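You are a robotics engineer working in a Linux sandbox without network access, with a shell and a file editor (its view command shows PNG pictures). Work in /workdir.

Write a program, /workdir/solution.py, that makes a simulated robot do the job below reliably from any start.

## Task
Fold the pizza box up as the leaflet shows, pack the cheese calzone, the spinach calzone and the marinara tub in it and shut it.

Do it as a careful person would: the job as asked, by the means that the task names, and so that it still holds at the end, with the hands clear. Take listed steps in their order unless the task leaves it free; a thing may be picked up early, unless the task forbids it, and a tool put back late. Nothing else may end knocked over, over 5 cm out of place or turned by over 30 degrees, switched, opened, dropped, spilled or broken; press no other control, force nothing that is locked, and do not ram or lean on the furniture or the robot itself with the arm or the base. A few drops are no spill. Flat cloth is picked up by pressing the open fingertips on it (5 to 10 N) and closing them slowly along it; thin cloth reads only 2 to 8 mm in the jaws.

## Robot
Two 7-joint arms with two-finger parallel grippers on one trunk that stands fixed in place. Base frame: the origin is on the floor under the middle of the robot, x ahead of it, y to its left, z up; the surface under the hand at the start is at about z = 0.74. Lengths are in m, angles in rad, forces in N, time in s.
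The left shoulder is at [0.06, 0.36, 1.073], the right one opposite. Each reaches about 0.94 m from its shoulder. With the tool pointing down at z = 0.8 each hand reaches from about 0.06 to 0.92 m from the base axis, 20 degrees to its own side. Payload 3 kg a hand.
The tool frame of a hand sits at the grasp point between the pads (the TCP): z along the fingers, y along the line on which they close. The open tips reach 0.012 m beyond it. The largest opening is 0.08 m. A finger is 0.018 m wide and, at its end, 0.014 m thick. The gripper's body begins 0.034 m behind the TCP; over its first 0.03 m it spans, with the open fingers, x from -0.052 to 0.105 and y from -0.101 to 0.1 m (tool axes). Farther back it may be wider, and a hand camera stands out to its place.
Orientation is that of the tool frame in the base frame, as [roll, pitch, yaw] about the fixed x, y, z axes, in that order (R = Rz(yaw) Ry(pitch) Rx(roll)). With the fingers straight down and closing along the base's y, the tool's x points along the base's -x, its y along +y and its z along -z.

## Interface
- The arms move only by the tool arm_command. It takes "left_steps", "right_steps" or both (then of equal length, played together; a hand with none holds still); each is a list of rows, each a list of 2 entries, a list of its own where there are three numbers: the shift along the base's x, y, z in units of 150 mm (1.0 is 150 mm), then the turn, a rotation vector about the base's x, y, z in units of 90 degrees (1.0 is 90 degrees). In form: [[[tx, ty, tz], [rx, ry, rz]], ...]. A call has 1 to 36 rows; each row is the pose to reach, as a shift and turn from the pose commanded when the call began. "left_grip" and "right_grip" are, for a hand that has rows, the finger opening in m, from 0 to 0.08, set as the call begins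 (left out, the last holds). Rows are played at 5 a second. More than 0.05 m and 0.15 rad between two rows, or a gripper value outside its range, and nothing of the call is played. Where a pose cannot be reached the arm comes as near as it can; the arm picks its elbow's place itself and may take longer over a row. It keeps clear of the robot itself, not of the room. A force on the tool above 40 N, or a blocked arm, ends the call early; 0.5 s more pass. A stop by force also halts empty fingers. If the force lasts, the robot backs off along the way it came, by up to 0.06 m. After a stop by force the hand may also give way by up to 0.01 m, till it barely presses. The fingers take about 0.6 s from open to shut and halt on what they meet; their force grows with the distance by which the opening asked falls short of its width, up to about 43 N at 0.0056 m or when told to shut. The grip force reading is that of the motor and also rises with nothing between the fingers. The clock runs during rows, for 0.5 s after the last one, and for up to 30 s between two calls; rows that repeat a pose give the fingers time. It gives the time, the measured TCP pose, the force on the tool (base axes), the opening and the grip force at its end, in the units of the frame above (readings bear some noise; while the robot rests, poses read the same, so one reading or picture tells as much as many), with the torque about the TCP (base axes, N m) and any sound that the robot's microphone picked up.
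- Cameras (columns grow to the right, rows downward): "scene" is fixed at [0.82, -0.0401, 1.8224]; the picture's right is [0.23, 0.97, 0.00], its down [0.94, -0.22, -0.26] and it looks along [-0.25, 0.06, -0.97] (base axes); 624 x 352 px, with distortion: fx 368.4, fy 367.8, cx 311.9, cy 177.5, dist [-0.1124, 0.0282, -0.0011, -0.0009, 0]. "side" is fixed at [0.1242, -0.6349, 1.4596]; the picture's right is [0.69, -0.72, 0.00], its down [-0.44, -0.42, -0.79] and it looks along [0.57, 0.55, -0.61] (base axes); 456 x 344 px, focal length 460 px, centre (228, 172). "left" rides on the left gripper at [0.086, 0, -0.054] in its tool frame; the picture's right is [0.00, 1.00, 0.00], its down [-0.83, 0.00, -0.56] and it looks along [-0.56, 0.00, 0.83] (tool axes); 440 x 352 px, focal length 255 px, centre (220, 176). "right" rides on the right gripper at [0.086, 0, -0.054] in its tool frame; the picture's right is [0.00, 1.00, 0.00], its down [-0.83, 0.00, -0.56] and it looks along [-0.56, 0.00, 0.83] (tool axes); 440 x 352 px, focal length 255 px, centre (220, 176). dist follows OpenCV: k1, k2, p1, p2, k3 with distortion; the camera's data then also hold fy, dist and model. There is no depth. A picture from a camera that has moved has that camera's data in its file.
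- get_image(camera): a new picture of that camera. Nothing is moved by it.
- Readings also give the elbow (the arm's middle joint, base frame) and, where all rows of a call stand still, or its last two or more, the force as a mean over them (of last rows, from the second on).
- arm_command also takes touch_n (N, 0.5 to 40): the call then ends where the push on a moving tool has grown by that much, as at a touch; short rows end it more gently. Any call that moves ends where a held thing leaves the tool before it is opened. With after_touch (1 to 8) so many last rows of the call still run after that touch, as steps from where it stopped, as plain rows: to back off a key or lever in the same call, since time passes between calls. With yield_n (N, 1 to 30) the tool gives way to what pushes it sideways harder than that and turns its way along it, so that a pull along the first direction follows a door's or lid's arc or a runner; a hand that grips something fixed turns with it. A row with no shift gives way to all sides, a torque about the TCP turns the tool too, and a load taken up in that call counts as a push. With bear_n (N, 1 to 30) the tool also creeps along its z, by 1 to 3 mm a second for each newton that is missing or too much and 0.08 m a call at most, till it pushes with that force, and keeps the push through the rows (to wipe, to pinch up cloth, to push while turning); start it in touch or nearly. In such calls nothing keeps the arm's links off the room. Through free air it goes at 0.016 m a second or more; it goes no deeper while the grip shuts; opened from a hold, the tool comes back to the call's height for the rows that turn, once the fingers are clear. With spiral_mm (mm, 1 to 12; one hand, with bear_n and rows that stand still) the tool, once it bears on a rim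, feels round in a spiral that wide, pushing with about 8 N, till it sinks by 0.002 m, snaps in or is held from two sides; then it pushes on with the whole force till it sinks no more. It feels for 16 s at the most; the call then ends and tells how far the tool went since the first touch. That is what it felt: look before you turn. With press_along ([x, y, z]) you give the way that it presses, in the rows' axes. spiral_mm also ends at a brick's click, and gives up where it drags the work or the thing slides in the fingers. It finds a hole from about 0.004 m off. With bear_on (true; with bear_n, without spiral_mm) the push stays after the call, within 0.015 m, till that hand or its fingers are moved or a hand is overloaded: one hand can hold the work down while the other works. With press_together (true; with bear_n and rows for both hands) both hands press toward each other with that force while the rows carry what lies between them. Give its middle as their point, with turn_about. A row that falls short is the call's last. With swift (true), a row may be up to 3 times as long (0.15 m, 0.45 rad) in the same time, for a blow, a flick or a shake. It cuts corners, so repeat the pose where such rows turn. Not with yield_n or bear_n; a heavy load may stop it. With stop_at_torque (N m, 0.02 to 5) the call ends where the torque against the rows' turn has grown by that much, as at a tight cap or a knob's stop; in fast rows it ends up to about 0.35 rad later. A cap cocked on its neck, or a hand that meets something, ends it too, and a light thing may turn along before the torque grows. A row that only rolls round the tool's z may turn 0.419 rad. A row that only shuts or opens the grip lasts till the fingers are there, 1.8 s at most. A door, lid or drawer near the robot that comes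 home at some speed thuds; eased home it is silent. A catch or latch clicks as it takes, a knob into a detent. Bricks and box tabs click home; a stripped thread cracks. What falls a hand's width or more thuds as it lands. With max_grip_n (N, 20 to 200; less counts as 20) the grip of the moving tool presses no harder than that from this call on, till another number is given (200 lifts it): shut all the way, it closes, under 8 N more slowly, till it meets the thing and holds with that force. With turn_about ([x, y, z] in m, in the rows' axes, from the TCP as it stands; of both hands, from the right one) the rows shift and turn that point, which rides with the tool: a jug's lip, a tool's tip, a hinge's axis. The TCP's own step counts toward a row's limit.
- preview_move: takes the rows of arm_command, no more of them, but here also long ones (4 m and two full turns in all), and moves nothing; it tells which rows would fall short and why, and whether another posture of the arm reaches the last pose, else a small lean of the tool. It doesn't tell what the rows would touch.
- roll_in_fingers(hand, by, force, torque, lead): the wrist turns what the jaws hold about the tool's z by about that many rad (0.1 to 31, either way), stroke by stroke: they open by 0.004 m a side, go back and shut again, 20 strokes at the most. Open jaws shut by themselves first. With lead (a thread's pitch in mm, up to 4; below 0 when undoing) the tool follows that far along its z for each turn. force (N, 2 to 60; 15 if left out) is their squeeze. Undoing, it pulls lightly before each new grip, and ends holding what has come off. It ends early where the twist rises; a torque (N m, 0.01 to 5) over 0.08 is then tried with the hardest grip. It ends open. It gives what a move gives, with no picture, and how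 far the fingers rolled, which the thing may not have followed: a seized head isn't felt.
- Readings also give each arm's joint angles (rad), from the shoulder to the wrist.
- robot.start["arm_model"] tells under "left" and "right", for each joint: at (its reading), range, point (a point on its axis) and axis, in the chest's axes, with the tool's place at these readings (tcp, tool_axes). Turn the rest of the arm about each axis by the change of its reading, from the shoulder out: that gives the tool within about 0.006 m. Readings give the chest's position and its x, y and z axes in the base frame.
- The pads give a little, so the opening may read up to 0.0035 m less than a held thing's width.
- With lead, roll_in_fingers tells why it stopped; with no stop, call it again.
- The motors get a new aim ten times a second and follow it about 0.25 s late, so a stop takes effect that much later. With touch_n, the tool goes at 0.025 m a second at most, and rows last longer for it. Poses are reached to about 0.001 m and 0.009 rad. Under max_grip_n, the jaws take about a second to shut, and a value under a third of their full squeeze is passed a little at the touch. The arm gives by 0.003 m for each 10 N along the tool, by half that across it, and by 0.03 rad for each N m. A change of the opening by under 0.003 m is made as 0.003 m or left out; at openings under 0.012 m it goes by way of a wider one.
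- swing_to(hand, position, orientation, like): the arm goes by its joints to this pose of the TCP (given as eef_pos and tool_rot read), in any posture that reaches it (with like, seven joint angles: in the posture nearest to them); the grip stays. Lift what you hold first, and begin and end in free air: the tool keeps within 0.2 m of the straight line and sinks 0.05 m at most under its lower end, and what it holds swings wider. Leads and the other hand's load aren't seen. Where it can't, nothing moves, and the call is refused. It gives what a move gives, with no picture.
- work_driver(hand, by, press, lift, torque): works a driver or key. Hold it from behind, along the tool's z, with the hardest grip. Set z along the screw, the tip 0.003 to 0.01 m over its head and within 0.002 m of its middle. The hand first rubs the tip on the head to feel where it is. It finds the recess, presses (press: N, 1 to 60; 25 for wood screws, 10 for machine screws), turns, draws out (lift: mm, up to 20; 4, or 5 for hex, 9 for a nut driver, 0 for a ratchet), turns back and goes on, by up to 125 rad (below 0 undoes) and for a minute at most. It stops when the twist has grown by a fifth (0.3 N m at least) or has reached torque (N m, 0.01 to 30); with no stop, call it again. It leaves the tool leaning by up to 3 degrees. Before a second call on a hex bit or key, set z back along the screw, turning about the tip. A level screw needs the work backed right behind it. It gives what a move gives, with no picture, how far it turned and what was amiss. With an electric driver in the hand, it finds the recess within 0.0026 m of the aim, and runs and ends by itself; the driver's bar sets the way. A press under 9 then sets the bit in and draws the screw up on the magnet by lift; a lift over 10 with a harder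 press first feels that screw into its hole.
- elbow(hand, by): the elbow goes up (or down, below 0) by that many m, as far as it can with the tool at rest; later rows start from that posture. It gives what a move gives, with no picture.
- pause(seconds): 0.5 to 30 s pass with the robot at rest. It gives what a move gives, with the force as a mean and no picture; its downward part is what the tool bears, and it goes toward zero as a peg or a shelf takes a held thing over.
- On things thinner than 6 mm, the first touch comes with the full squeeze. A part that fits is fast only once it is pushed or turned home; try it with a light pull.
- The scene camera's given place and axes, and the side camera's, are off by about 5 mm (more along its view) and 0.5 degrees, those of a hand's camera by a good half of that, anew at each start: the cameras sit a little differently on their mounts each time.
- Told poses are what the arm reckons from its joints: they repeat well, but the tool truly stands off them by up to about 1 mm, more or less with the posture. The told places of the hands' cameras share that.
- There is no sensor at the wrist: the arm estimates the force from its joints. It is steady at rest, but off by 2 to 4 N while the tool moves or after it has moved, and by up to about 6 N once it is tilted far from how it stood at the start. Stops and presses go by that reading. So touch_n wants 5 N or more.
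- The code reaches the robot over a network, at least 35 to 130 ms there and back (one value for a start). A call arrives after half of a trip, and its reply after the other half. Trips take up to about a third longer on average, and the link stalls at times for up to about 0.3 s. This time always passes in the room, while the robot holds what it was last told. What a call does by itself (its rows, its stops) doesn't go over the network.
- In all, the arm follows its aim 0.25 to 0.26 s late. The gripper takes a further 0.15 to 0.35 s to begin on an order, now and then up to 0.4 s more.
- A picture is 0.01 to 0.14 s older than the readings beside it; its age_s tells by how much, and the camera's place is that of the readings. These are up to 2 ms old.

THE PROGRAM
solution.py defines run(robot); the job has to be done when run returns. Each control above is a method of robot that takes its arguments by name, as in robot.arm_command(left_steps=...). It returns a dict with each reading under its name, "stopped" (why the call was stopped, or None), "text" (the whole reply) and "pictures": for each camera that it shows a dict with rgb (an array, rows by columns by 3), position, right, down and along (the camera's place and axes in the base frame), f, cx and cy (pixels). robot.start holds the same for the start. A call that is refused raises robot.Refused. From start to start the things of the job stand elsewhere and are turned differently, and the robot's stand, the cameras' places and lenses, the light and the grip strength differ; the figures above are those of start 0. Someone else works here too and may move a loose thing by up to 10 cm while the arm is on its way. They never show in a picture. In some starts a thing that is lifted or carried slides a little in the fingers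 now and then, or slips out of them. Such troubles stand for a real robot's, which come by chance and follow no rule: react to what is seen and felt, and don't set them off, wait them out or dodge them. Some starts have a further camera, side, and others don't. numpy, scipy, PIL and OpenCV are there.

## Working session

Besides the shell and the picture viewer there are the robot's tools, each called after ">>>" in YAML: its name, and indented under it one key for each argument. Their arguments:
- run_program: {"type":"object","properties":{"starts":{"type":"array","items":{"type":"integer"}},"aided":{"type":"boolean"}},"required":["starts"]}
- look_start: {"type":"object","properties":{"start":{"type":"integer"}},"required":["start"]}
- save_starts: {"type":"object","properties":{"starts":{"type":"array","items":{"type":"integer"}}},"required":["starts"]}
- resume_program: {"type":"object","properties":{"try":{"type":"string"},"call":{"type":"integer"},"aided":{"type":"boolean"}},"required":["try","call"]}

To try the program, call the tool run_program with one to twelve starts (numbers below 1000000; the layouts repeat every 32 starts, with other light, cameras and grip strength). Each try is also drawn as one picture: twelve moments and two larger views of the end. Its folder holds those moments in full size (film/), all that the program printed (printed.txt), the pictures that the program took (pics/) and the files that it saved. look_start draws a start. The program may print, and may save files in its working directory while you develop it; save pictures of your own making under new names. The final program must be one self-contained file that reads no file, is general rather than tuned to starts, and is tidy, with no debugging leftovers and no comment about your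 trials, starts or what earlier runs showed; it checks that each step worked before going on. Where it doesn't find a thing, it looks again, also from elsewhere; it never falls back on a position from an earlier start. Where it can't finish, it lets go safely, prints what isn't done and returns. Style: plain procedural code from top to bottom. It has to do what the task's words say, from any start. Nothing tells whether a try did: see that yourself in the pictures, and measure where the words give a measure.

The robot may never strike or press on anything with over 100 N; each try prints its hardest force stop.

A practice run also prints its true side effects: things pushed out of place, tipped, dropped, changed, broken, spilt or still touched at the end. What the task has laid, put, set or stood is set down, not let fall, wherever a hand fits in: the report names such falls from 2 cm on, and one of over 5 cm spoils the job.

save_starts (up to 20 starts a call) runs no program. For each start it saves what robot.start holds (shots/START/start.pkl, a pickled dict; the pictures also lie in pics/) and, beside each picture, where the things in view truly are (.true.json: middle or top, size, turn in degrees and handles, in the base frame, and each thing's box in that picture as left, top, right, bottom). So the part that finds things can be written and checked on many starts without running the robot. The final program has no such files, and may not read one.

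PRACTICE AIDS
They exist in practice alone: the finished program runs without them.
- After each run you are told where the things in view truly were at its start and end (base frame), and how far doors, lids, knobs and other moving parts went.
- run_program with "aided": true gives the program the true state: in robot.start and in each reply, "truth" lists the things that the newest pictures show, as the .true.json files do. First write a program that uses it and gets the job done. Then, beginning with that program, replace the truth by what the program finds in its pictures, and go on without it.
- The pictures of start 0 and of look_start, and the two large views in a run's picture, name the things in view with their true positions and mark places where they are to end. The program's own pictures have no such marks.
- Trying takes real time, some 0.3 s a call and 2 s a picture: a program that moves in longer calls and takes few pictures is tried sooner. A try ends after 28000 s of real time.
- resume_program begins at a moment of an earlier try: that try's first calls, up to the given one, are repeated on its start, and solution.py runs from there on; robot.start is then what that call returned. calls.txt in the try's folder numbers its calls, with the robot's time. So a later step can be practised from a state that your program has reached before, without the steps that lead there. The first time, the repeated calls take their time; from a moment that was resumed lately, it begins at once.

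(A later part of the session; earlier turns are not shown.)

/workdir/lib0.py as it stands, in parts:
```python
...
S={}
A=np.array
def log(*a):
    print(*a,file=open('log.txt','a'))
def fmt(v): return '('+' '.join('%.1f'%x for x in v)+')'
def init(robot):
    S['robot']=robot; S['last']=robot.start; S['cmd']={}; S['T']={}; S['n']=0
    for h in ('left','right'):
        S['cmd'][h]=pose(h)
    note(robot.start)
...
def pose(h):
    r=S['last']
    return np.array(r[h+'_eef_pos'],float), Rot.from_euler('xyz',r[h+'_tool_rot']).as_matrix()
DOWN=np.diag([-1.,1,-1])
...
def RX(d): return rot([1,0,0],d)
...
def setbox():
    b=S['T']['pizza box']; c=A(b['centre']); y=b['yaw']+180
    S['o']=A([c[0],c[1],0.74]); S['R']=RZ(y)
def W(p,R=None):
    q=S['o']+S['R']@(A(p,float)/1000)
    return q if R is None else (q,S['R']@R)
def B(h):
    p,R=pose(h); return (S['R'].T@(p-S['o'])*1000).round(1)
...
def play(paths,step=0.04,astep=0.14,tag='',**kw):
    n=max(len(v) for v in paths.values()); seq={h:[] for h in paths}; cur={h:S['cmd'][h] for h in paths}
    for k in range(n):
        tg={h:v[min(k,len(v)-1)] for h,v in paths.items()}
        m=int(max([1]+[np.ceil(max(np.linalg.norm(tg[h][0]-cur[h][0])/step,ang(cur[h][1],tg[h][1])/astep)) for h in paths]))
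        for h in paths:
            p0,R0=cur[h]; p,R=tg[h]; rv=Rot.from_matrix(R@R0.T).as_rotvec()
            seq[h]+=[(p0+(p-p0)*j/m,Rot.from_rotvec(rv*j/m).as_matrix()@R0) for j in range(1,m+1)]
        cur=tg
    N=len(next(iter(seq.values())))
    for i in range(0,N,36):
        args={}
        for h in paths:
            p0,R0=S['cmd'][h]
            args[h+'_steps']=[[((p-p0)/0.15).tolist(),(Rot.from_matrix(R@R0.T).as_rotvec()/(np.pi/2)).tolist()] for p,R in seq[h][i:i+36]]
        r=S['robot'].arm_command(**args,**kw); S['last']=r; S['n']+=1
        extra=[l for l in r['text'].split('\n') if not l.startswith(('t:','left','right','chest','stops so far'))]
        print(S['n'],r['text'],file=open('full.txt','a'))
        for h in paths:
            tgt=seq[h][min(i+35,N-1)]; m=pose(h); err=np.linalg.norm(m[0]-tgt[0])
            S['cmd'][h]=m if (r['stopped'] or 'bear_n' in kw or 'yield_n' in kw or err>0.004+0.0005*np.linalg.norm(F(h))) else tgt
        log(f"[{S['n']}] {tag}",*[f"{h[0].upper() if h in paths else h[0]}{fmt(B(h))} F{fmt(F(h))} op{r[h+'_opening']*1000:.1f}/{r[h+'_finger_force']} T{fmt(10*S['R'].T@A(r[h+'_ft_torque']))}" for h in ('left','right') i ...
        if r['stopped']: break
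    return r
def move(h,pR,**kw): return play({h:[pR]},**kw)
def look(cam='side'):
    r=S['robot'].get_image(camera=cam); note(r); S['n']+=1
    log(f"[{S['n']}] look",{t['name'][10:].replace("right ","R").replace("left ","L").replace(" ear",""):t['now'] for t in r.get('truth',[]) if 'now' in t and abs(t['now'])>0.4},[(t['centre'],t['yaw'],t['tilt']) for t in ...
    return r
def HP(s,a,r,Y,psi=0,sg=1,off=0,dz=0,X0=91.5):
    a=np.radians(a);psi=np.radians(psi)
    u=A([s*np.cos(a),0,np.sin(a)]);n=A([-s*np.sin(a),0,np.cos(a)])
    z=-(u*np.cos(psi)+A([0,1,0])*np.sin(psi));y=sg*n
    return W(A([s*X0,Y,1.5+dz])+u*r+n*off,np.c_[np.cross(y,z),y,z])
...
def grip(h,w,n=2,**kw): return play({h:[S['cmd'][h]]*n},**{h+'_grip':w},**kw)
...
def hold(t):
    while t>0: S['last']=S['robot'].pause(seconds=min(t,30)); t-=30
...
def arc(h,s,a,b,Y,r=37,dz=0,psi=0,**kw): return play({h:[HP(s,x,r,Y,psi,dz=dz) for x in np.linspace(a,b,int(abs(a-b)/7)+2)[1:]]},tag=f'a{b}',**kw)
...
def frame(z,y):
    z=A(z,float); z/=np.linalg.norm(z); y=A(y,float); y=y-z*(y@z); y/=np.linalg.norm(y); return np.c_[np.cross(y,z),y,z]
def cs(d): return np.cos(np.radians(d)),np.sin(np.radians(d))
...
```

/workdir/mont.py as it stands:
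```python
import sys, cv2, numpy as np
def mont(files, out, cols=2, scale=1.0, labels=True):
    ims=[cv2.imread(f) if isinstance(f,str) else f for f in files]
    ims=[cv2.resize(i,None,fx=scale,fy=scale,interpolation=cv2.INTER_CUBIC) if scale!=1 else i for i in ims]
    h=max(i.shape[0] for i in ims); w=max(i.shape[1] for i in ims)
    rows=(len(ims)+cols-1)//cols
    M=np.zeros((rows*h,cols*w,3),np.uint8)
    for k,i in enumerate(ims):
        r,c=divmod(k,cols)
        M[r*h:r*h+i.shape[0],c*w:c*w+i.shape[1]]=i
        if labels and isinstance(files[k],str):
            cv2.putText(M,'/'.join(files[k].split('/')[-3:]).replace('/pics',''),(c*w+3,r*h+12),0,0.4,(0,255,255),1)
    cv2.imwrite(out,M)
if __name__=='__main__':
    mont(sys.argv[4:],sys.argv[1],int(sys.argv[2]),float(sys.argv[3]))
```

View /workdir/start0/pics/000_side.png

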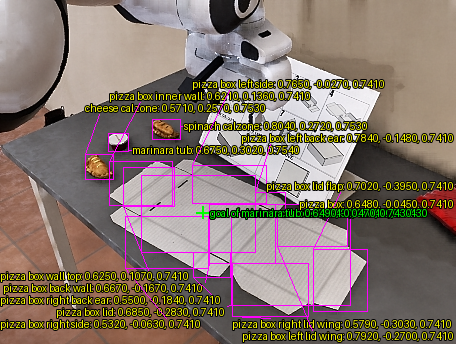

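```bash
cd /workdir; python3 mont.py m.png 2 1.5 runs/019_start27/pics/157_side.png runs/019_start27/pics/161_right.png runs/020_start27/pics/179_left.png runs/020_start27/pics/186_right.png; cat runs/019_start27/log.txt | cut -c1-240; grep -n "" runs/020_start27/full.txt | sed -n 20,45p | cut -c1-300
```

```text
[1] look {'Llid wing': 0.9, 'Rback': 54.6} [([0.512, -0.163, 0.742], -179.0, 0)]
[2]  l(-81.6 615.1 309.7) F(1.8 0.8 2.3) op29.6/0.0 T(-0.1 -0.6 -1.4) R(-0.3 -44.7 29.9) F(0.2 -1.1 -1.4) op69.5/0.0 T(0.0 1.4 0.2)  
[3]  l(-81.6 615.1 309.7) F(1.5 1.2 2.1) op29.6/0.0 T(-0.7 -2.5 -1.9) R(0.1 -45.7 17.1) F(-0.5 0.3 -0.5) op69.5/0.1 T(-0.5 0.9 -0.4) stopped in row 1 (right hand): touch 
[4]  l(-82.0 615.2 309.9) F(1.6 1.3 2.0) op29.6/0.2 T(-0.8 -2.4 -1.8) R(0.3 -45.6 16.7) F(-5.8 -1.0 21.8) op70.1/1.5 T(-1.6 3.1 -1.1)  
[5]  L(-88.3 236.4 -7.1) F(2.0 0.3 0.8) op0.0/25.1 T(0.4 1.2 -0.9) r(0.4 -45.5 16.7) F(-5.9 -0.9 22.7) op70.1/1.5 T(-1.6 3.0 -1.1)  
[6]  L(-88.2 213.4 -6.6) F(2.1 3.8 1.5) op0.0/25.0 T(1.6 2.4 -2.2) r(0.5 -45.5 16.7) F(-5.3 -1.4 22.0) op70.1/1.3 T(-1.7 2.9 -1.4)  
[7] look {'Lback': 54.6, 'Rback': 54.6, 'Rfront': 54.0, 'Lside': 56.8, 'Rside': 56.8, 'Lfront': 53.6} [([0.512, -0.163, 0.741], -179.0, 0)]
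[8]  L(-86.1 200.1 35.7) F(-1.9 6.6 2.0) op0.0/24.4 T(-0.9 0.5 1.4) r(1.1 -46.0 16.5) F(-3.5 -2.1 20.4) op70.1/0.8 T(-2.2 2.2 -2.0)  
[9] look {'Rfront': 54.0, 'inner wall': 10.7, 'wall top': 11.7, 'Lback': 54.6, 'Rback': 54.6, 'Lside': 56.8, 'Rside': 56.8, 'front wall': 13.4, 'Lfront': 53.6} [([0.512, -0.164, 0.741], -180.0, 0)]
[10]  L(-65.0 167.7 59.2) F(2.3 2.9 -1.2) op0.0/24.7 T(0.2 2.3 -3.0) r(4.0 -47.3 16.4) F(3.4 -4.2 17.7) op69.1/0.1 T(-1.1 2.1 -0.4)  
[11] look {'Rfront': 54.6, 'inner wall': 6.4, 'wall top': 14.7, 'front wall': 39.9, 'Rback': 54.6, 'Lback': 54.6, 'Rside': 56.8, 'Lside': 56.7, 'Lfront': 54.5} [([0.52, -0.168, 0.741], 176.0, 0)]
[12]  L(-36.6 132.7 63.4) F(-0.1 3.5 -0.1) op0.0/25.0 T(-1.8 3.7 -3.2) r(3.8 -47.3 16.3) F(3.0 -3.8 17.8) op69.1/0.1 T(-1.2 1.8 -0.3)  
[13] look {'Rfront': 76.8, 'wall top': 11.0, 'inner wall': 3.0, 'front wall': 69.6, 'Rback': 54.6, 'Lback': 54.6, 'Rside': 55.5, 'Lside': 55.0, 'Lfront': 76.7} [([0.52, -0.168, 0.741], 177.0, 0)]
[14]  L(-11.0 112.2 53.1) F(0.3 2.1 2.5) op0.0/25.4 T(-0.7 1.9 -2.8) r(3.9 -47.3 16.3) F(2.8 -3.7 18.2) op69.1/0.2 T(-1.0 1.8 -0.8)  
[15] look {'wall top': 6.6, 'front wall': 88.2, 'inner wall': 1.9, 'Rfront': 89.5, 'Rback': 54.6, 'Lback': 54.6, 'Lfront': 89.5, 'Rside': 55.3, 'Lside': 54.8} [([0.52, -0.168, 0.741], 176.0, 0)]
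[16]  L(0.1 102.7 46.3) F(2.3 1.7 1.5) op0.0/24.7 T(1.4 3.0 -1.5) r(3.9 -47.3 16.3) F(2.5 -3.9 18.6) op69.1/0.0 T(-1.0 1.8 -0.6)  
[17] look {'wall top': 5.6, 'front wall': 99.5, 'inner wall': 1.6, 'Rfront': 106.8, 'Lfront': 106.6, 'Rback': 54.6, 'Lback': 54.6, 'Rside': 55.4, 'Lside': 54.8} [([0.52, -0.168, 0.741], 176.0, 0)]
[18] look {'wall top': 5.6, 'front wall': 99.4, 'inner wall': 1.6, 'Rfront': 106.7, 'Lfront': 106.5, 'Rback': 54.6, 'Lback': 54.6, 'Rside': 55.4, 'Lside': 54.8} [([0.519, -0.168, 0.741], 176.0, 0)]
[19] look {'wall top': 5.6, 'front wall': 99.4, 'inner wall': 1.6, 'Rfront': 106.7, 'Lfront': 106.5, 'Rback': 54.6, 'Lback': 54.6, 'Rside': 55.4, 'Lside': 54.8} [([0.519, -0.168, 0.741], 176.0, 0)]
[20]  L(-0.8 227.2 142.0) F(1.5 2.0 0.6) op0.0/25.4 T(-1.8 1.3 -1.7) r(3.2 -47.3 16.4) F(1.3 -4.4 17.7) op69.1/0.0 T(-0.7 1.8 -0.2)  
[21] look {'Rback': 54.6, 'Lback': 54.6, 'inner wall': 1.6, 'Rside': 55.1, 'Lside': 54.5, 'wall top': 5.6, 'front wall': 55.4, 'Rfront': 66.7, 'Lfront': 66.5} [([0.519, -0.168, 0.741], 176.0, 0)]
[22]  l(0.3 226.8 142.3) F(1.9 2.1 0.8) op0.0/24.4 T(-1.3 0.8 -0.2) R(0.4 -45.5 107.7) F(-1.8 -1.1 -2.2) op69.5/0.1 T(0.5 -2.0 -1.0)  
[23] look {'inner wall': 1.6, 'Rback': 54.6, 'Lback': 54.6, 'Rside': 55.1, 'wall top': 5.6, 'Lside': 54.5, 'front wall': 55.1, 'Rfront': 66.4, 'Lfront': 66.2} [([0.518, -0.167, 0.741], 176.0, 0)]
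20:chest axes: [[1.0, 0.0, 0.0002], [0.0, 1.0, 0.0], [-0.0002, 0.0, 1.0]]
21:3 t: 428.2
22:left_eef_pos: [0.6378, -0.1491, 0.8858]
23:left_tool_rot: [2.899, -0.044, -1.626]
24:left_contact_force: [1.4, 2.4, 1.2]
25:left_ft_torque: [-0.23, -0.18, 0.04]
26:left_opening: 0.0351
27:left_finger_force: 0.0
28:left_joint angles: [0.813, 1.302, -0.52, 0.473, 0.663, 1.614, 2.084]
29:left_elbow: [0.3119, 0.1531, 1.0879]
30:left hand out of reach, approached as far as the arm can: row 7 (row 7: joint 7 at its end (1 is at the shoulder); short by 0.02 m and 0.052 rad)
31:right_eef_pos: [0.5106, -0.2906, 0.8271]
32:right_tool_rot: [3.033, 0.353, -1.674]
33:right_contact_force: [0.2, -0.5, -1.0]
34:right_ft_torque: [-0.09, 0.14, -0.15]
35:right_opening: 0.0796
36:right_finger_force: 0.0
37:right_joint angles: [0.143, 0.255, -0.045, 2.463, 0.724, 0.588, -2.03]
38:right_elbow: [0.219, -0.3409, 1.3581]
39:left joints allow a turn about the tool's z of: [5.76, 0.0]
40:chest position: [-0.0002, 0.0, 1.073]
41:chest axes: [[1.0, 0.0, 0.0], [0.0, 1.0, 0.0], [0.0, 0.0, 1.0]]
42:4 t: 429.0
43:left_eef_pos: [0.6382, -0.149, 0.8838]
44:left_tool_rot: [2.894, -0.05, -1.627]
45:left_contact_force: [1.7, 1.4, 1.4]
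```

View /workdir/m.png

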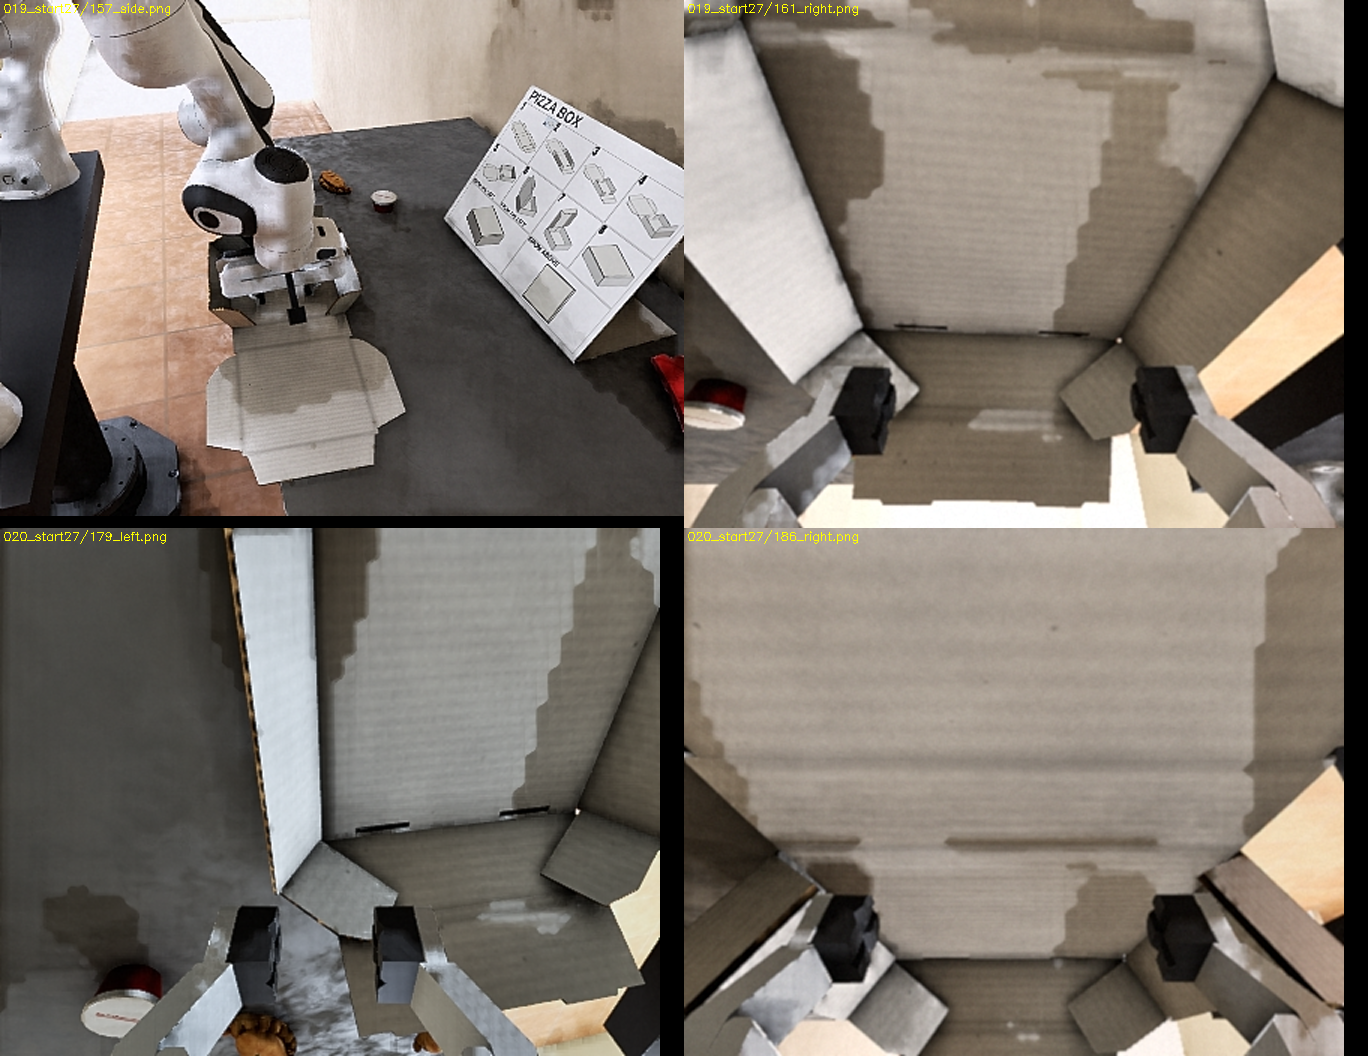

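```bash
cd /workdir; grep -h -E "hand (out|would|fell|short)|reach|itself|near" runs/0*/full.txt | sed -E 's/[0-9]+\.[0-9]+/N/g; s/row [0-9]+/row K/g' | sort | uniq -c | sort -rn | head -20; grep -n -E "out of reach" runs/020_start27/full.txt | cut -c1-250; python3 -c "
import pickle,numpy as np
s=pickle.load(open('shots/27/start.pkl','rb'))
for h in ('left','right'): print(h,s['arm_model'][h])
print(s['text'][:3000]); print(list(s))"
```

```text
      9 left hand out of reach, approached as far as the arm can: row K (row K: the arm would meet the other arm; short by N m and N rad)
      3 left hand out of reach, approached as far as the arm can: row K (row K: joint 7 at its end (1 is at the shoulder); short by N m and N rad)
      1 right hand out of reach, approached as far as the arm can: row K (row K: the arm would meet the other arm; short by N m and N rad)
30:left hand out of reach, approached as far as the arm can: row 7 (row 7: joint 7 at its end (1 is at the shoulder); short by 0.02 m and 0.052 rad)
51:left hand out of reach, approached as far as the arm can: row 1 (row 1: joint 7 at its end (1 is at the shoulder); short by 0.013 m and 0.035 rad)
94:left hand out of reach, approached as far as the arm can: row 1 (row 1: joint 7 at its end (1 is at the shoulder); short by 0.034 m and 0.087 rad)
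197:left hand out of reach, approached as far as the arm can: row 2 (row 2: the arm would meet the other arm; short by 0.016 m and 0.14 rad)
218:left hand out of reach, approached as far as the arm can: row 1 (row 1: the arm would meet the other arm; short by 0.01 m and 0.122 rad)
239:left hand out of reach, approached as far as the arm can: row 2 (row 2: the arm would meet the other arm; short by 0.009 m and 0.122 rad)
282:left hand out of reach, approached as far as the arm can: row 1 (row 1: the arm would meet the other arm; short by 0.01 m and 0.14 rad)
345:left hand out of reach, approached as far as the arm can: row 1 (row 1: the arm would meet the other arm; short by 0.007 m and 0.105 rad)
left {'at': [0.20438, -0.09372, 0.09966, 2.16526, 0.01588, 1.06954, 0.30072], 'range': [[-2.86234, 2.86234], [-1.72788, 1.72788], [-2.86234, 2.86234], [0.10472, 3.03687], [-2.86234, 2.86234], [-0.57596, 3.12414], [-3.64774, 2.07694]], 'point': [[0.06, 0.36, 0.0], [0.06, 0.36, 0.0], [0.031, 0.366, 0.3146], [0.1094, 0.3414, 0.3223], [0.4689, 0.2299, 0.2102], [0.4689, 0.2299, 0.2102], [0.5529, 0.2038, 0.1032]], 'axis': [[0.0, 0.0, -1.0], [0.2029, 0.9792, 0.0], [0.0917, -0.019, -0.9956], [0.2989, 0.9542, 0.0093], [-0.8383, 0.2579, 0.4805], [0.2916, 0.9565, -0.0046], [0.0013, 0.0044, 1.0]], 'slides': [False, False, False, False, False, False, False], 'tcp': [0.5528, 0.2033, 0.0032], 'tool_axes': [[-1.0, -0.0047, 0.0013], [-0.0048, 1.0, -0.0044], [-0.0013, -0.0044, -1.0]]}
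right {'at': [0.19792, -0.12322, 0.09756, 2.43648, 0.01745, 0.82816, 0.28449], 'range': [[-2.86234, 2.86234], [-1.72788, 1.72788], [-2.86234, 2.86234], [0.10472, 3.03687], [-2.86234, 2.86234], [-0.57596, 3.12414], [-3.64774, 2.07694]], 'point': [[0.06, -0.36, 0.0], [0.06, -0.36, 0.0], [0.0219, -0.3676, 0.3136], [0.1002, -0.3437, 0.3237], [0.4249, -0.2477, 0.1247], [0.4249, -0.2477, 0.1247], [0.5094, -0.223, 0.0177]], 'axis': [[0.0, 0.0, 1.0], [-0.1966, 0.9805, 0.0], [-0.1205, -0.0242, 0.9924], [-0.2904, 0.9568, -0.012], [0.7071, 0.2062, -0.6764], [-0.2791, 0.9603, 0.0009], [-0.0006, 0.0008, -1.0]], 'slides': [False, False, False, False, False, False, False], 'tcp': [0.5093, -0.2229, -0.0823], 'tool_axes': [[-1.0, 0.0015, 0.0006], [0.0015, 1.0, 0.0008], [-0.0006, 0.0008, -1.0]]}
t: 0.0
left_eef_pos: [0.5528, 0.2034, 1.0763]
left_tool_rot: [-3.136, -0.002, -3.136]
left_contact_force: [0.0, 0.0, 0.0]
left_ft_torque: [0.0, 0.0, 0.0]
left_opening: 0.08
left_finger_force: 0.1
left_joint angles: [0.204, -0.094, 0.099, 2.166, 0.016, 1.07, 0.3]
left_elbow: [0.1088, 0.341, 1.3949]
right_eef_pos: [0.5093, -0.2226, 0.9907]
right_tool_rot: [-3.142, 0.0, 3.14]
right_contact_force: [0.0, 0.0, 0.0]
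right_ft_torque: [0.0, 0.0, 0.0]
right_opening: 0.08
right_finger_force: 0.1
right_joint angles: [0.197, -0.124, 0.098, 2.436, 0.017, 0.829, 0.284]
right_elbow: [0.1001, -0.344, 1.3969]
chest position: [-0.0002, 0.0, 1.073]
chest axes: [[1.0, 0.0004, 0.0], [-0.0004, 1.0, 0.0], [0.0, 0.0, 1.0]]
['stopped', 'text', 't', 'left_eef_pos', 'left_tool_rot', 'left_contact_force', 'left_ft_torque', 'left_opening', 'left_finger_force', 'left_joint angles', 'left_elbow', 'right_eef_pos', 'right_tool_rot', 'right_contact_force', 'right_ft_torque', 'right_opening', 'right_finger_force', 'right_joint angles', 'right_elbow', 'chest position', 'chest axes', 'pictures', 'arm_model']
```

```bash
cd /workdir; python3 - <<'E'
s=open('lib0.py').read()
s=s.replace("extra=[l for l in r['text'].split('\\n') if not l.startswith(('t:','left','right','chest','stops so far'))]",
"extra=[l.replace('out of reach, approached as far as the arm can','SHORT') for l in r['text'].split('\\n') if not l.startswith(('t:','left_','right_','chest','stops so far','left joints','right joints'))]")
s+='''
def rows(h,poses):
    p0,R0=S['cmd'][h]
    return [[((p-p0)/0.15).tolist(),(Rot.from_matrix(R@R0.T).as_rotvec()/(np.pi/2)).tolist()] for p,R in poses]
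def prev(h,poses):
    return S['robot'].preview_move(**{h+'_steps':rows(h,poses)})['text']
def lean(lam,cam):
    # fingers close along box X; camera toward cam*Y; hand leans toward the camera side by lam
    c,s=cs(lam); R=frame([0,-cam*s,-c],[1,0,0])
    return R if R[1,0]*cam>0 else frame([0,-cam*s,-c],[-1,0,0])
'''
open('lib0.py','w').write(s)
E
cat > e1.py <<'E'
def run(robot):
    init(robot); look('right'); setbox(); S['both']=1
    o=S['o'].copy(); S['o']=A([0.52,0.0,0.9]); S['R']=np.eye(3)
    move('left',W([0,300,60],lean(0,1)))
    for lr in (0,15):
        move('right',W([0,-100,0],lean(lr,-1)),right_grip=0)
        for name,R,X,z in [('par0',lean(0,1),0,0),('par15',lean(15,1),0,0),('par30',lean(30,1),0,0),('par0 near',lean(0,1),-93,20),('par0 far',lean(0,1),93,20),('perp',DOWN,0,0),('perp25',RX(-25)@DOWN,0,0),('perp50',RX(-50)@DOWN,0,0)]:
            t=prev('left',[W([X,-100+d,z],R) for d in range(240,60,-5)])
            log(lr,name,t[:330].replace('\n',' | '))
    hold(0.5)
E
cat lib0.py e1.py > solution.py
```

```text
(no output)
```

>>> resume_program:
  try: "019_start27"
  call: 137
  aided: true

```text
start 27: the program ran to its end; ended at 431 s after 21 calls; force stops 0; side effects: none; picture: runs/021_start27/film.png
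truly, at the start (base frame, m): pizza box middle [0.569, -0.17, 0.741], turned -179.0 degrees; cheese calzone middle [0.502, 0.194, 0.753], turned 73.0 degrees; pizza box inside top [0.569, -0.172, 0.743], turned -179.0 degrees; spinach calzone middle [0.688, 0.154, 0.753], turned 103.0 degrees; marinara tub middle [0.771, 0.033, 0.754], turned 139.0 degrees; pizza box right side middle [0.451, -0.172, 0.741], turned to -0.0 degrees (shut 90.0, open 0.0); pizza box right back ear middle [0.452, -0.294, 0.741], turned to 0.0 degrees (shut 90.0, open 0.0); pizza box back wall middle [0.571, -0.293, 0.741], turned to -0.0 degrees (shut 90.0, open 0.0); pizza box right front ear middle [0.45, -0.049, 0.741], turned to -0.0 degrees (shut 90.0, open 0.0); pizza box front wall middle [0.568, -0.047, 0.741], turned to -0.0 degrees (shut 90.0, open 0.0); pizza box left side middle [0.687, -0.169, 0.741], turned to 0.0 degrees (shut 90.0, open 0.0); pizza box left back ear middle [0.689, -0.291, 0.741], turned to 0.0 degrees (shut 90.0, open 0.0); pizza box lid middle [0.572, -0.411, 0.741], turned to 0.0 degrees (shut 90.0, open 0.0); pizza box right lid wing middle [0.464, -0.416, 0.741], turned to 0.0 degrees (shut 90.0, open 0.0); pizza box wall top middle [0.567, -0.017, 0.741], turned to -0.0 degrees (shut 90.0, open 0.0); pizza box inner wall middle [0.567, 0.012, 0.741], turned to -0.0 degrees (shut 90.0, open 0.0)
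truly, at the end (base frame, m): pizza box middle [0.518, -0.167, 0.741], turned 176.0 degrees; cheese calzone middle [0.502, 0.194, 0.753], turned 73.0 degrees; pizza box inside top [0.518, -0.169, 0.743], turned 176.0 degrees; spinach calzone middle [0.688, 0.154, 0.753], turned 103.0 degrees; marinara tub middle [0.771, 0.033, 0.754], turned 139.0 degrees; pizza box inner wall middle [0.527, -0.025, 0.814], turned to 1.6 degrees (shut 90.0, open 0.0); pizza box wall top middle [0.526, -0.039, 0.788], turned to 5.6 degrees (shut 90.0, open 0.0); pizza box front wall middle [0.525, -0.056, 0.763], turned to 55.1 degrees (shut 90.0, open 0.0); pizza box right front ear middle [0.44, -0.058, 0.779], turned to 66.4 degrees (shut 90.0, open 0.0); pizza box left front ear middle [0.61, -0.068, 0.779], turned to 66.2 degrees (shut 90.0, open 0.0); pizza box right side middle [0.412, -0.161, 0.763], turned to 55.1 degrees (shut 90.0, open 0.0); pizza box left side middle [0.625, -0.174, 0.763], turned to 54.5 degrees (shut 90.0, open 0.0); pizza box right back ear middle [0.425, -0.272, 0.777], turned to 54.6 degrees (shut 90.0, open 0.0); pizza box left back ear middle [0.599, -0.283, 0.777], turned to 54.6 degrees (shut 90.0, open 0.0); pizza box back wall middle [0.511, -0.291, 0.741], turned to 0.0 degrees (shut 90.0, open 0.0); pizza box lid middle [0.503, -0.408, 0.741], turned to -0.0 degrees (shut 90.0, open 0.0)
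truly, parts that move: pizza box right side turns from 90 (shut) to 0 (open) degrees: -0 at the start, -0 to 55.1 on the way, 55.1 at the end; pizza box right back ear turns from 90 (shut) to 0 (open) degrees: 0 at the start, 0 to 54.6 on the way, 54.6 at the end; pizza box back wall turns from 90 (shut) to 0 (open) degrees: -0 at the start, -0 to -0 on the way, 0 at the end; pizza box right front ear turns from 90 (shut) to 0 (open) degrees: -0 at the start, -0 to 66.4 on the way, 66.4 at the end; pizza box front wall turns from 90 (shut) to 0 (open) degrees: -0 at the start, -0 to 55.1 on the way, 55.1 at the end; pizza box left side turns from 90 (shut) to 0 (open) degrees: 0 at the start, 0 to 54.5 on the way, 54.5 at the end; pizza box left back ear turns from 90 (shut) to 0 (open) degrees: 0 at the start, 0 to 54.6 on the way, 54.6 at the end; pizza box lid turns from 90 (shut) to 0 (open) degrees: 0 at the start, 0 to 0 on the way, -0 at the end
```

```bash
cd /workdir; cat $(ls -d runs/*|tail -1)/log.txt
```

```text
[1] look {'inner wall': 1.6, 'Rback': 54.6, 'Lback': 54.6, 'Rside': 55.1, 'wall top': 5.6, 'Lside': 54.5, 'front wall': 55.1, 'Rfront': 66.4, 'Lfront': 66.2} [([0.518, -0.167, 0.741], 176.0, 0)]
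[2]  L(-7.0 162.7 14.8) F(2.6 0.4 1.9) op0.0/25.4 T(0.0 3.6 -0.5) r(-7.3 -208.0 -52.3) F(-1.7 -1.0 -1.9) op69.5/0.1 T(0.3 -1.5 -0.4)  ['left hand SHORT: row 10 (row 10: joint 7 at its end (1 is at the shoulder); short by 0.004 m and 0.052 rad)']
[3]  l(-7.3 162.6 14.3) F(2.7 1.7 1.4) op0.0/25.3 T(-1.5 3.7 -1.0) R(-0.3 -100.1 0.3) F(-0.9 -1.6 -0.4) op0.0/24.9 T(1.5 -0.6 -0.7)  
0 par0 left hand would fall short: row 1, 2, 3, 4, 5, 6, 7, 8, 9, 10, 11, 12, 13, 14, 15, 16, 17, 18, 19, 20, 21, 22, 23, 24, 25, 26, 27, 28, 29, 30, 31, 32, 33, 34, 35, 36 (row 1: joint 7 at its end (1 is at the shoulder); short by 0.028 m and 1.815 rad; no clear posture reaches the last pose from here; it does with the tool turned by
0 par15 left hand would fall short: row 1, 2, 3, 4, 5, 6, 7, 8, 9, 10, 11, 12, 13, 14, 15, 16, 17, 18, 19, 20, 21, 22, 23, 24, 25, 26, 27, 28, 29, 30, 31, 32, 33, 34, 35, 36 (row 1: joint 7 at its end (1 is at the shoulder); short by 0.028 m and 1.815 rad; another posture of the arm reaches the last pose)
0 par30 left hand would fall short: row 1, 2, 3, 4, 5, 6, 7, 8, 9, 10, 11, 12, 13, 14, 15, 16, 17, 18, 19, 20, 21, 22, 23, 24, 25, 26, 27, 28, 29, 30, 31, 32, 33, 34, 35, 36 (row 1: joint 7 at its end (1 is at the shoulder); short by 0.028 m and 1.868 rad; another posture of the arm reaches the last pose)
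0 par0 near left hand would fall short: row 1, 2, 3, 4, 5, 6, 7, 8, 9, 10, 11, 12, 13, 14, 15, 16, 17, 18, 19, 20, 21, 22, 23, 24, 25, 26, 27, 28, 29, 30, 31, 32, 33, 34, 35, 36 (row 1: joint 7 at its end (1 is at the shoulder); short by 0.089 m and 1.815 rad; no clear posture reaches the last pose from here; it does with the tool turned by
0 par0 far left hand would fall short: row 1, 2, 3, 4, 5, 6, 7, 8, 9, 10, 11, 12, 13, 14, 15, 16, 17, 18, 19, 20, 21, 22, 23, 24, 25, 26, 27, 28, 29, 30, 31, 32, 33, 34, 35, 36 (row 1: joint 7 at its end (1 is at the shoulder); short by 0.099 m and 1.763 rad; another posture of the arm reaches the last pose)
0 perp left hand would fall short: row 18, 31, 32, 33, 34, 35, 36 (row 18: the arm would meet the other arm; short by 0.004 m and 0.0 rad; no clear posture reaches the last pose from here; it does with the tool turned by [-0.192, -0.192, 0.0] rad about the base axes)
0 perp25 every row is in reach
0 perp50 every row is in reach
[4]  l(-7.3 162.8 14.3) F(2.7 2.6 0.9) op0.0/25.0 T(-1.8 3.6 -1.8) R(0.6 -99.8 0.7) F(-2.2 0.2 -1.4) op0.0/24.4 T(-1.8 -1.4 -0.6)  
15 par0 left hand would fall short: row 1, 2, 3, 4, 5, 6, 7, 8, 9, 10, 11, 12, 13, 14, 15, 16, 17, 18, 19, 20, 21, 22, 23, 24, 25, 26, 27, 28, 29, 30, 31, 32, 33, 34, 35, 36 (row 1: joint 7 at its end (1 is at the shoulder); short by 0.028 m and 1.815 rad; no clear posture reaches the last pose from here; it does with the tool turned by
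15 par15 left hand would fall short: row 1, 2, 3, 4, 5, 6, 7, 8, 9, 10, 11, 12, 13, 14, 15, 16, 17, 18, 19, 20, 21, 22, 23, 24, 25, 26, 27, 28, 29, 30, 31, 32, 33, 34, 35, 36 (row 1: joint 7 at its end (1 is at the shoulder); short by 0.028 m and 1.815 rad; another posture of the arm reaches the last pose)
15 par30 left hand would fall short: row 1, 2, 3, 4, 5, 6, 7, 8, 9, 10, 11, 12, 13, 14, 15, 16, 17, 18, 19, 20, 21, 22, 23, 24, 25, 26, 27, 28, 29, 30, 31, 32, 33, 34, 35, 36 (row 1: joint 7 at its end (1 is at the shoulder); short by 0.028 m and 1.868 rad; another posture of the arm reaches the last pose)
15 par0 near left hand would fall short: row 1, 2, 3, 4, 5, 6, 7, 8, 9, 10, 11, 12, 13, 14, 15, 16, 17, 18, 19, 20, 21, 22, 23, 24, 25, 26, 27, 28, 29, 30, 31, 32, 33, 34, 35, 36 (row 1: joint 7 at its end (1 is at the shoulder); short by 0.089 m and 1.815 rad; no clear posture reaches the last pose from here; it does with the tool turned by
15 par0 far left hand would fall short: row 1, 2, 3, 4, 5, 6, 7, 8, 9, 10, 11, 12, 13, 14, 15, 16, 17, 18, 19, 20, 21, 22, 23, 24, 25, 26, 27, 28, 29, 30, 31, 32, 33, 34, 35, 36 (row 1: joint 7 at its end (1 is at the shoulder); short by 0.099 m and 1.763 rad; another posture of the arm reaches the last pose)
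15 perp left hand would fall short: row 23 (row 23: the arm would meet the other arm; short by 0.004 m and 0.0 rad; no clear posture reaches the last pose from here; it does with the tool turned by [-0.192, -0.192, 0.0] rad about the base axes)
15 perp25 left hand would fall short: row 26 (row 26: the arm would meet the other arm; short by 0.004 m and 0.0 rad; no clear posture reaches the last pose from here; it does with the tool turned by [-0.262, 0.0, 0.0] rad about the base axes)
15 perp50 every row is in reach
```

```bash
cd /workdir; cat >> lib0.py <<'E'
AM=pickle.load(open('/workdir/shots/27/start.pkl','rb'))['arm_model']
def rv_(ax,t):
    K=A([[0,-ax[2],ax[1]],[ax[2],0,-ax[0]],[-ax[1],ax[0],0]]); return np.eye(3)+np.sin(t)*K+(1-np.cos(t))*K@K
def fk(h,q):
    m=AM[h]; R=np.eye(3); p=np.zeros(3); P=[];X=[]
    for i in range(7):
        a=A(m['axis'][i]); a=a/np.linalg.norm(a); c=A(m['point'][i])
        P.append(R@c+p+[0,0,1.073]); X.append(R@a)
        Q=rv_(a,q[i]-m['at'][i]); p=p+R@(c-Q@c); R=R@Q
    return R@A(m['tcp'])+p+[0,0,1.073], R@A(m['tool_axes']).T, A(P),A(X)
def ik(h,p,R,q0,it=150):
    m=AM[h]; lo,hi=A(m['range']).T; q=A(q0,float); mid=(lo+hi)/2
    for _ in range(it):
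        t,T,P,X=fk(h,q); e=np.r_[p-t,0.3*Rot.from_matrix(R@T.T).as_rotvec()]
        J=np.vstack([np.cross(X,t-P).T,0.3*X.T]); Ji=J.T@np.linalg.inv(J@J.T+1e-4*np.eye(6))
        g=-((q-mid)/(hi-lo)*2)**3*0.1
        d=Ji@e; d*=min(1,0.3/(np.abs(d).max()+1e-9)); d+=(np.eye(7)-Ji@J)@g
        q=np.clip(q+d,lo,hi)
        if np.abs(d).max()<2e-3: break
    t,T,P,X=fk(h,q); err=np.linalg.norm(p-t)+0.3*np.linalg.norm(Rot.from_matrix(R@T.T).as_rotvec())
    return q,err,np.minimum(q-lo,hi-q).min()
def best(h,p,R):
    c=[ik(h,p,R,[0.2,0.1,0.1,2.0,0,1.1,q7]) for q7 in (-2.8,-0.8,1.2)]
    return max(c,key=lambda c:c[2]-50*c[1])
def swing(h,pR):
    p,R=pR; q,e,m=best(h,p,R)
    r=S['robot'].swing_to(hand=h,position=p.tolist(),orientation=Rot.from_matrix(R).as_euler('xyz').tolist(),like=q.tolist())
    S['last']=r; S['cmd'][h]=pose(h); S['n']+=1
    log(f"[{S['n']}] swing",h,fmt(B(h)),'want',q.round(2),'got',A(r[h+'_joint angles']).round(2),r['stopped'] or '')
E
cat > e1.py <<'E'
def run(robot):
    init(robot); look('right'); setbox(); S['both']=1
    o=S['o'].copy(); S['o']=A([0.52,-0.1,0.9]); S['R']=np.eye(3)
    move('left',W([0,300,90],S['cmd']['left'][1])); swing('left',W([0,300,60],lean(0,1)))
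    for lr in (0,15):
        move('right',W([0,-100,0],lean(lr,-1)),right_grip=0)
        for name,R,X,z in [('par0',lean(0,1),0,0),('par15',lean(15,1),0,0),('par30',lean(30,1),0,0),('par0 near',lean(0,1),-93,20),('par0 far',lean(0,1),93,20),('perp',DOWN,0,0),('perp25',RX(-25)@DOWN,0,0),('perp50',RX(-50)@DOWN,0,0)]:
            t=prev('left',[W([X,-100+d,z],R) for d in range(240,60,-5)])
            log(lr,name,t[:230].replace('\n',' | '))
    hold(0.5)
E
cat lib0.py e1.py > solution.py
```

```text
(no output)
```

>>> resume_program:
  try: "019_start27"
  call: 137
  aided: true

```text
start 27: the program ran to its end; ended at 434 s after 22 calls; force stops 0; side effects: none; picture: runs/022_start27/film.png
truly, at the start (base frame, m): pizza box middle [0.569, -0.17, 0.741], turned -179.0 degrees; cheese calzone middle [0.502, 0.194, 0.753], turned 73.0 degrees; pizza box inside top [0.569, -0.172, 0.743], turned -179.0 degrees; spinach calzone middle [0.688, 0.154, 0.753], turned 103.0 degrees; marinara tub middle [0.771, 0.033, 0.754], turned 139.0 degrees; pizza box right side middle [0.451, -0.172, 0.741], turned to -0.0 degrees (shut 90.0, open 0.0); pizza box right back ear middle [0.452, -0.294, 0.741], turned to 0.0 degrees (shut 90.0, open 0.0); pizza box back wall middle [0.571, -0.293, 0.741], turned to -0.0 degrees (shut 90.0, open 0.0); pizza box right front ear middle [0.45, -0.049, 0.741], turned to -0.0 degrees (shut 90.0, open 0.0); pizza box front wall middle [0.568, -0.047, 0.741], turned to -0.0 degrees (shut 90.0, open 0.0); pizza box left side middle [0.687, -0.169, 0.741], turned to 0.0 degrees (shut 90.0, open 0.0); pizza box left back ear middle [0.689, -0.291, 0.741], turned to 0.0 degrees (shut 90.0, open 0.0); pizza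 box lid middle [0.572, -0.411, 0.741], turned to 0.0 degrees (shut 90.0, open 0.0); pizza box right lid wing middle [0.464, -0.416, 0.741], turned to 0.0 degrees (shut 90.0, open 0.0); pizza box wall top middle [0.567, -0.017, 0.741], turned to -0.0 degrees (shut 90.0, open 0.0); pizza box inner wall middle [0.567, 0.012, 0.741], turned to -0.0 degrees (shut 90.0, open 0.0)
truly, at the end (base frame, m): pizza box middle [0.518, -0.167, 0.741], turned 176.0 degrees; cheese calzone middle [0.502, 0.194, 0.753], turned 73.0 degrees; pizza box inside top [0.518, -0.169, 0.743], turned 176.0 degrees; spinach calzone middle [0.688, 0.154, 0.753], turned 103.0 degrees; marinara tub middle [0.771, 0.033, 0.754], turned 139.0 degrees; pizza box left back ear middle [0.599, -0.283, 0.777], turned to 54.6 degrees (shut 90.0, open 0.0); pizza box right back ear middle [0.425, -0.272, 0.777], turned to 54.6 degrees (shut 90.0, open 0.0); pizza box left side middle [0.625, -0.174, 0.763], turned to 54.5 degrees (shut 90.0, open 0.0); pizza box right side middle [0.412, -0.161, 0.763], turned to 55.1 degrees (shut 90.0, open 0.0); pizza box back wall middle [0.511, -0.291, 0.741], turned to 0.0 degrees (shut 90.0, open 0.0); pizza box inner wall middle [0.527, -0.025, 0.814], turned to 1.6 degrees (shut 90.0, open 0.0); pizza box wall top middle [0.526, -0.039, 0.788], turned to 5.6 degrees (shut 90.0, open 0.0); pizza box front wall middle [0.525, -0.056, 0.763], turned to 55.1 degrees (shut 90.0, open 0.0); pizza box left front ear middle [0.61, -0.068, 0.779], turned to 66.2 degrees (shut 90.0, open 0.0); pizza box right front ear middle [0.44, -0.058, 0.779], turned to 66.4 degrees (shut 90.0, open 0.0); pizza box lid middle [0.503, -0.408, 0.741], turned to -0.0 degrees (shut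 90.0, open 0.0)
truly, parts that move: pizza box right side turns from 90 (shut) to 0 (open) degrees: -0 at the start, -0 to 55.1 on the way, 55.1 at the end; pizza box right back ear turns from 90 (shut) to 0 (open) degrees: 0 at the start, 0 to 54.6 on the way, 54.6 at the end; pizza box back wall turns from 90 (shut) to 0 (open) degrees: -0 at the start, -0 to -0 on the way, 0 at the end; pizza box right front ear turns from 90 (shut) to 0 (open) degrees: -0 at the start, -0 to 66.4 on the way, 66.4 at the end; pizza box front wall turns from 90 (shut) to 0 (open) degrees: -0 at the start, -0 to 55.1 on the way, 55.1 at the end; pizza box left side turns from 90 (shut) to 0 (open) degrees: 0 at the start, 0 to 54.5 on the way, 54.5 at the end; pizza box left back ear turns from 90 (shut) to 0 (open) degrees: 0 at the start, 0 to 54.6 on the way, 54.6 at the end; pizza box lid turns from 90 (shut) to 0 (open) degrees: 0 at the start, 0 to 0 on the way, -0 at the end
```

```bash
cd /workdir; cat $(ls -d runs/*|tail -1)/log.txt
```

```text
[1] look {'inner wall': 1.6, 'Rback': 54.6, 'Lback': 54.6, 'Rside': 55.1, 'wall top': 5.6, 'Lside': 54.5, 'front wall': 55.1, 'Rfront': 66.4, 'Lfront': 66.2} [([0.518, -0.167, 0.741], 176.0, 0)]
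[2]  L(-0.1 300.5 89.9) F(2.1 0.2 1.3) op0.0/25.4 T(-0.6 2.5 -0.3) r(-7.1 -108.6 -52.5) F(-1.1 -1.0 -1.0) op69.5/0.1 T(0.0 0.8 -1.6)  
[3] swing left (0.3 300.0 60.5) want [ 0.24 -0.02  0.1   2.41  0.    0.75 -1.24] got [ 0.45 -0.02 -0.12  2.41  0.    0.75 -1.24] 
[4]  l(0.3 300.1 60.6) F(1.9 -0.5 1.2) op0.0/24.8 T(1.2 1.1 0.6) R(0.0 -99.9 0.6) F(-1.1 -0.5 -1.8) op0.0/25.2 T(0.5 -0.3 -1.6)  
0 par0 left hand would fall short: row 29, 30, 31, 32, 33, 34, 35, 36 (row 29: the arm would meet the other arm; short by 0.004 m and 0.0 rad; no clear posture reaches the last pose from here; it does with the tool turned by [-0.262, 0.0
0 par15 every row is in reach
0 par30 every row is in reach
0 par0 near left hand would fall short: row 20, 21, 22, 23, 24, 25, 26, 27, 28, 29, 30, 31, 32, 33, 34, 35, 36 (row 20: the arm would meet the other arm; short by 0.004 m and 0.0 rad; no clear posture reaches the last pose from here; it does 
0 par0 far left hand would fall short: row 35 (row 35: the arm would meet the other arm; short by 0.005 m and 0.0 rad; no clear posture reaches the last pose from here; it does with the tool turned by [-0.192, -0.192, 0.0] rad about the base
0 perp left hand would fall short: row 28, 29, 30, 31, 32, 33, 34, 35, 36 (row 28: joint 1 at its end (1 is at the shoulder); short by 0.004 m and 0.0 rad; no clear posture reaches the last pose from here; it does with the tool turned by
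0 perp25 every row is in reach
0 perp50 every row is in reach
[5]  l(0.4 300.0 60.5) F(2.0 -0.4 1.3) op0.0/24.5 T(1.2 1.3 0.6) R(0.1 -99.4 0.4) F(-0.9 -1.6 -0.6) op0.0/25.0 T(1.0 -1.1 -0.2)  
15 par0 left hand would fall short: row 30, 31, 32, 33, 34, 35, 36 (row 30: the arm would meet the other arm; short by 0.005 m and 0.0 rad; no clear posture reaches the last pose from here; it does with the tool turned by [-0.262, 0.0, 0.
15 par15 every row is in reach
15 par30 every row is in reach
15 par0 near left hand would fall short: row 24, 25, 26, 27, 28, 29, 30, 31, 32, 33, 34, 35, 36 (row 24: the arm would meet the other arm; short by 0.006 m and 0.0 rad; no clear posture reaches the last pose from here; it does with the tool tu
15 par0 far left hand would fall short: row 32, 36 (row 32: the arm would meet the other arm; short by 0.004 m and 0.0 rad; no clear posture reaches the last pose from here; it does with the tool turned by [-0.192, -0.192, 0.0] rad about the 
15 perp left hand would fall short: row 31, 32, 33, 34, 35, 36 (row 31: the arm would meet the other arm; short by 0.005 m and 0.0 rad; no clear posture reaches the last pose from here; it does with the tool turned by [-0.262, 0.0, 0.0] r
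15 perp25 every row is in reach
15 perp50 every row is in reach
```

```bash
cd /workdir
cat > e1.py <<'E'
def roll_pose(Y,z,beta,w):
    c,s=cs(beta); zt=A([0,-s,-c]); e=A([0,c,-s])
    return W(A([0,Y,z])-12*zt+w/2*e,frame(zt,e))
def run(robot):
    init(robot); look('right'); setbox(); S['both']=1
    h='left'; Y=45
    move(h,W([0,250,200],S['cmd'][h][1])); swing(h,HP(-1,75,190,Y))
    play({h:[HP(-1,55,95,Y),HP(-1,55,65,Y)]},left_grip=0.035); move(h,HP(-1,55,37,Y),step=0.015); grip(h,0,3)
    arc(h,-1,55,72,Y); look('left'); arc(h,-1,72,90,Y); look('left')
    def P(th,d):
        c,s=cs(th); return W([22+60.7*c,-108,1.5+60.7*s-33-d],lean(15,-1))
    play({'right':[P(88.6,-60),P(88.6,-10)]},right_grip=0)
    for th,d in ((88.6,0),(90,3),(100,3),(110,3),(118,3),(124,3),(124,5)):
        move('right',P(th,d),step=0.006); look('side')
    grip('left',0.025); move('left',HP(-1,88,130,Y)); look('left'); look('side')
    hold(0.5)
E
cat lib0.py e1.py > solution.py
```

```text
(no output)
```

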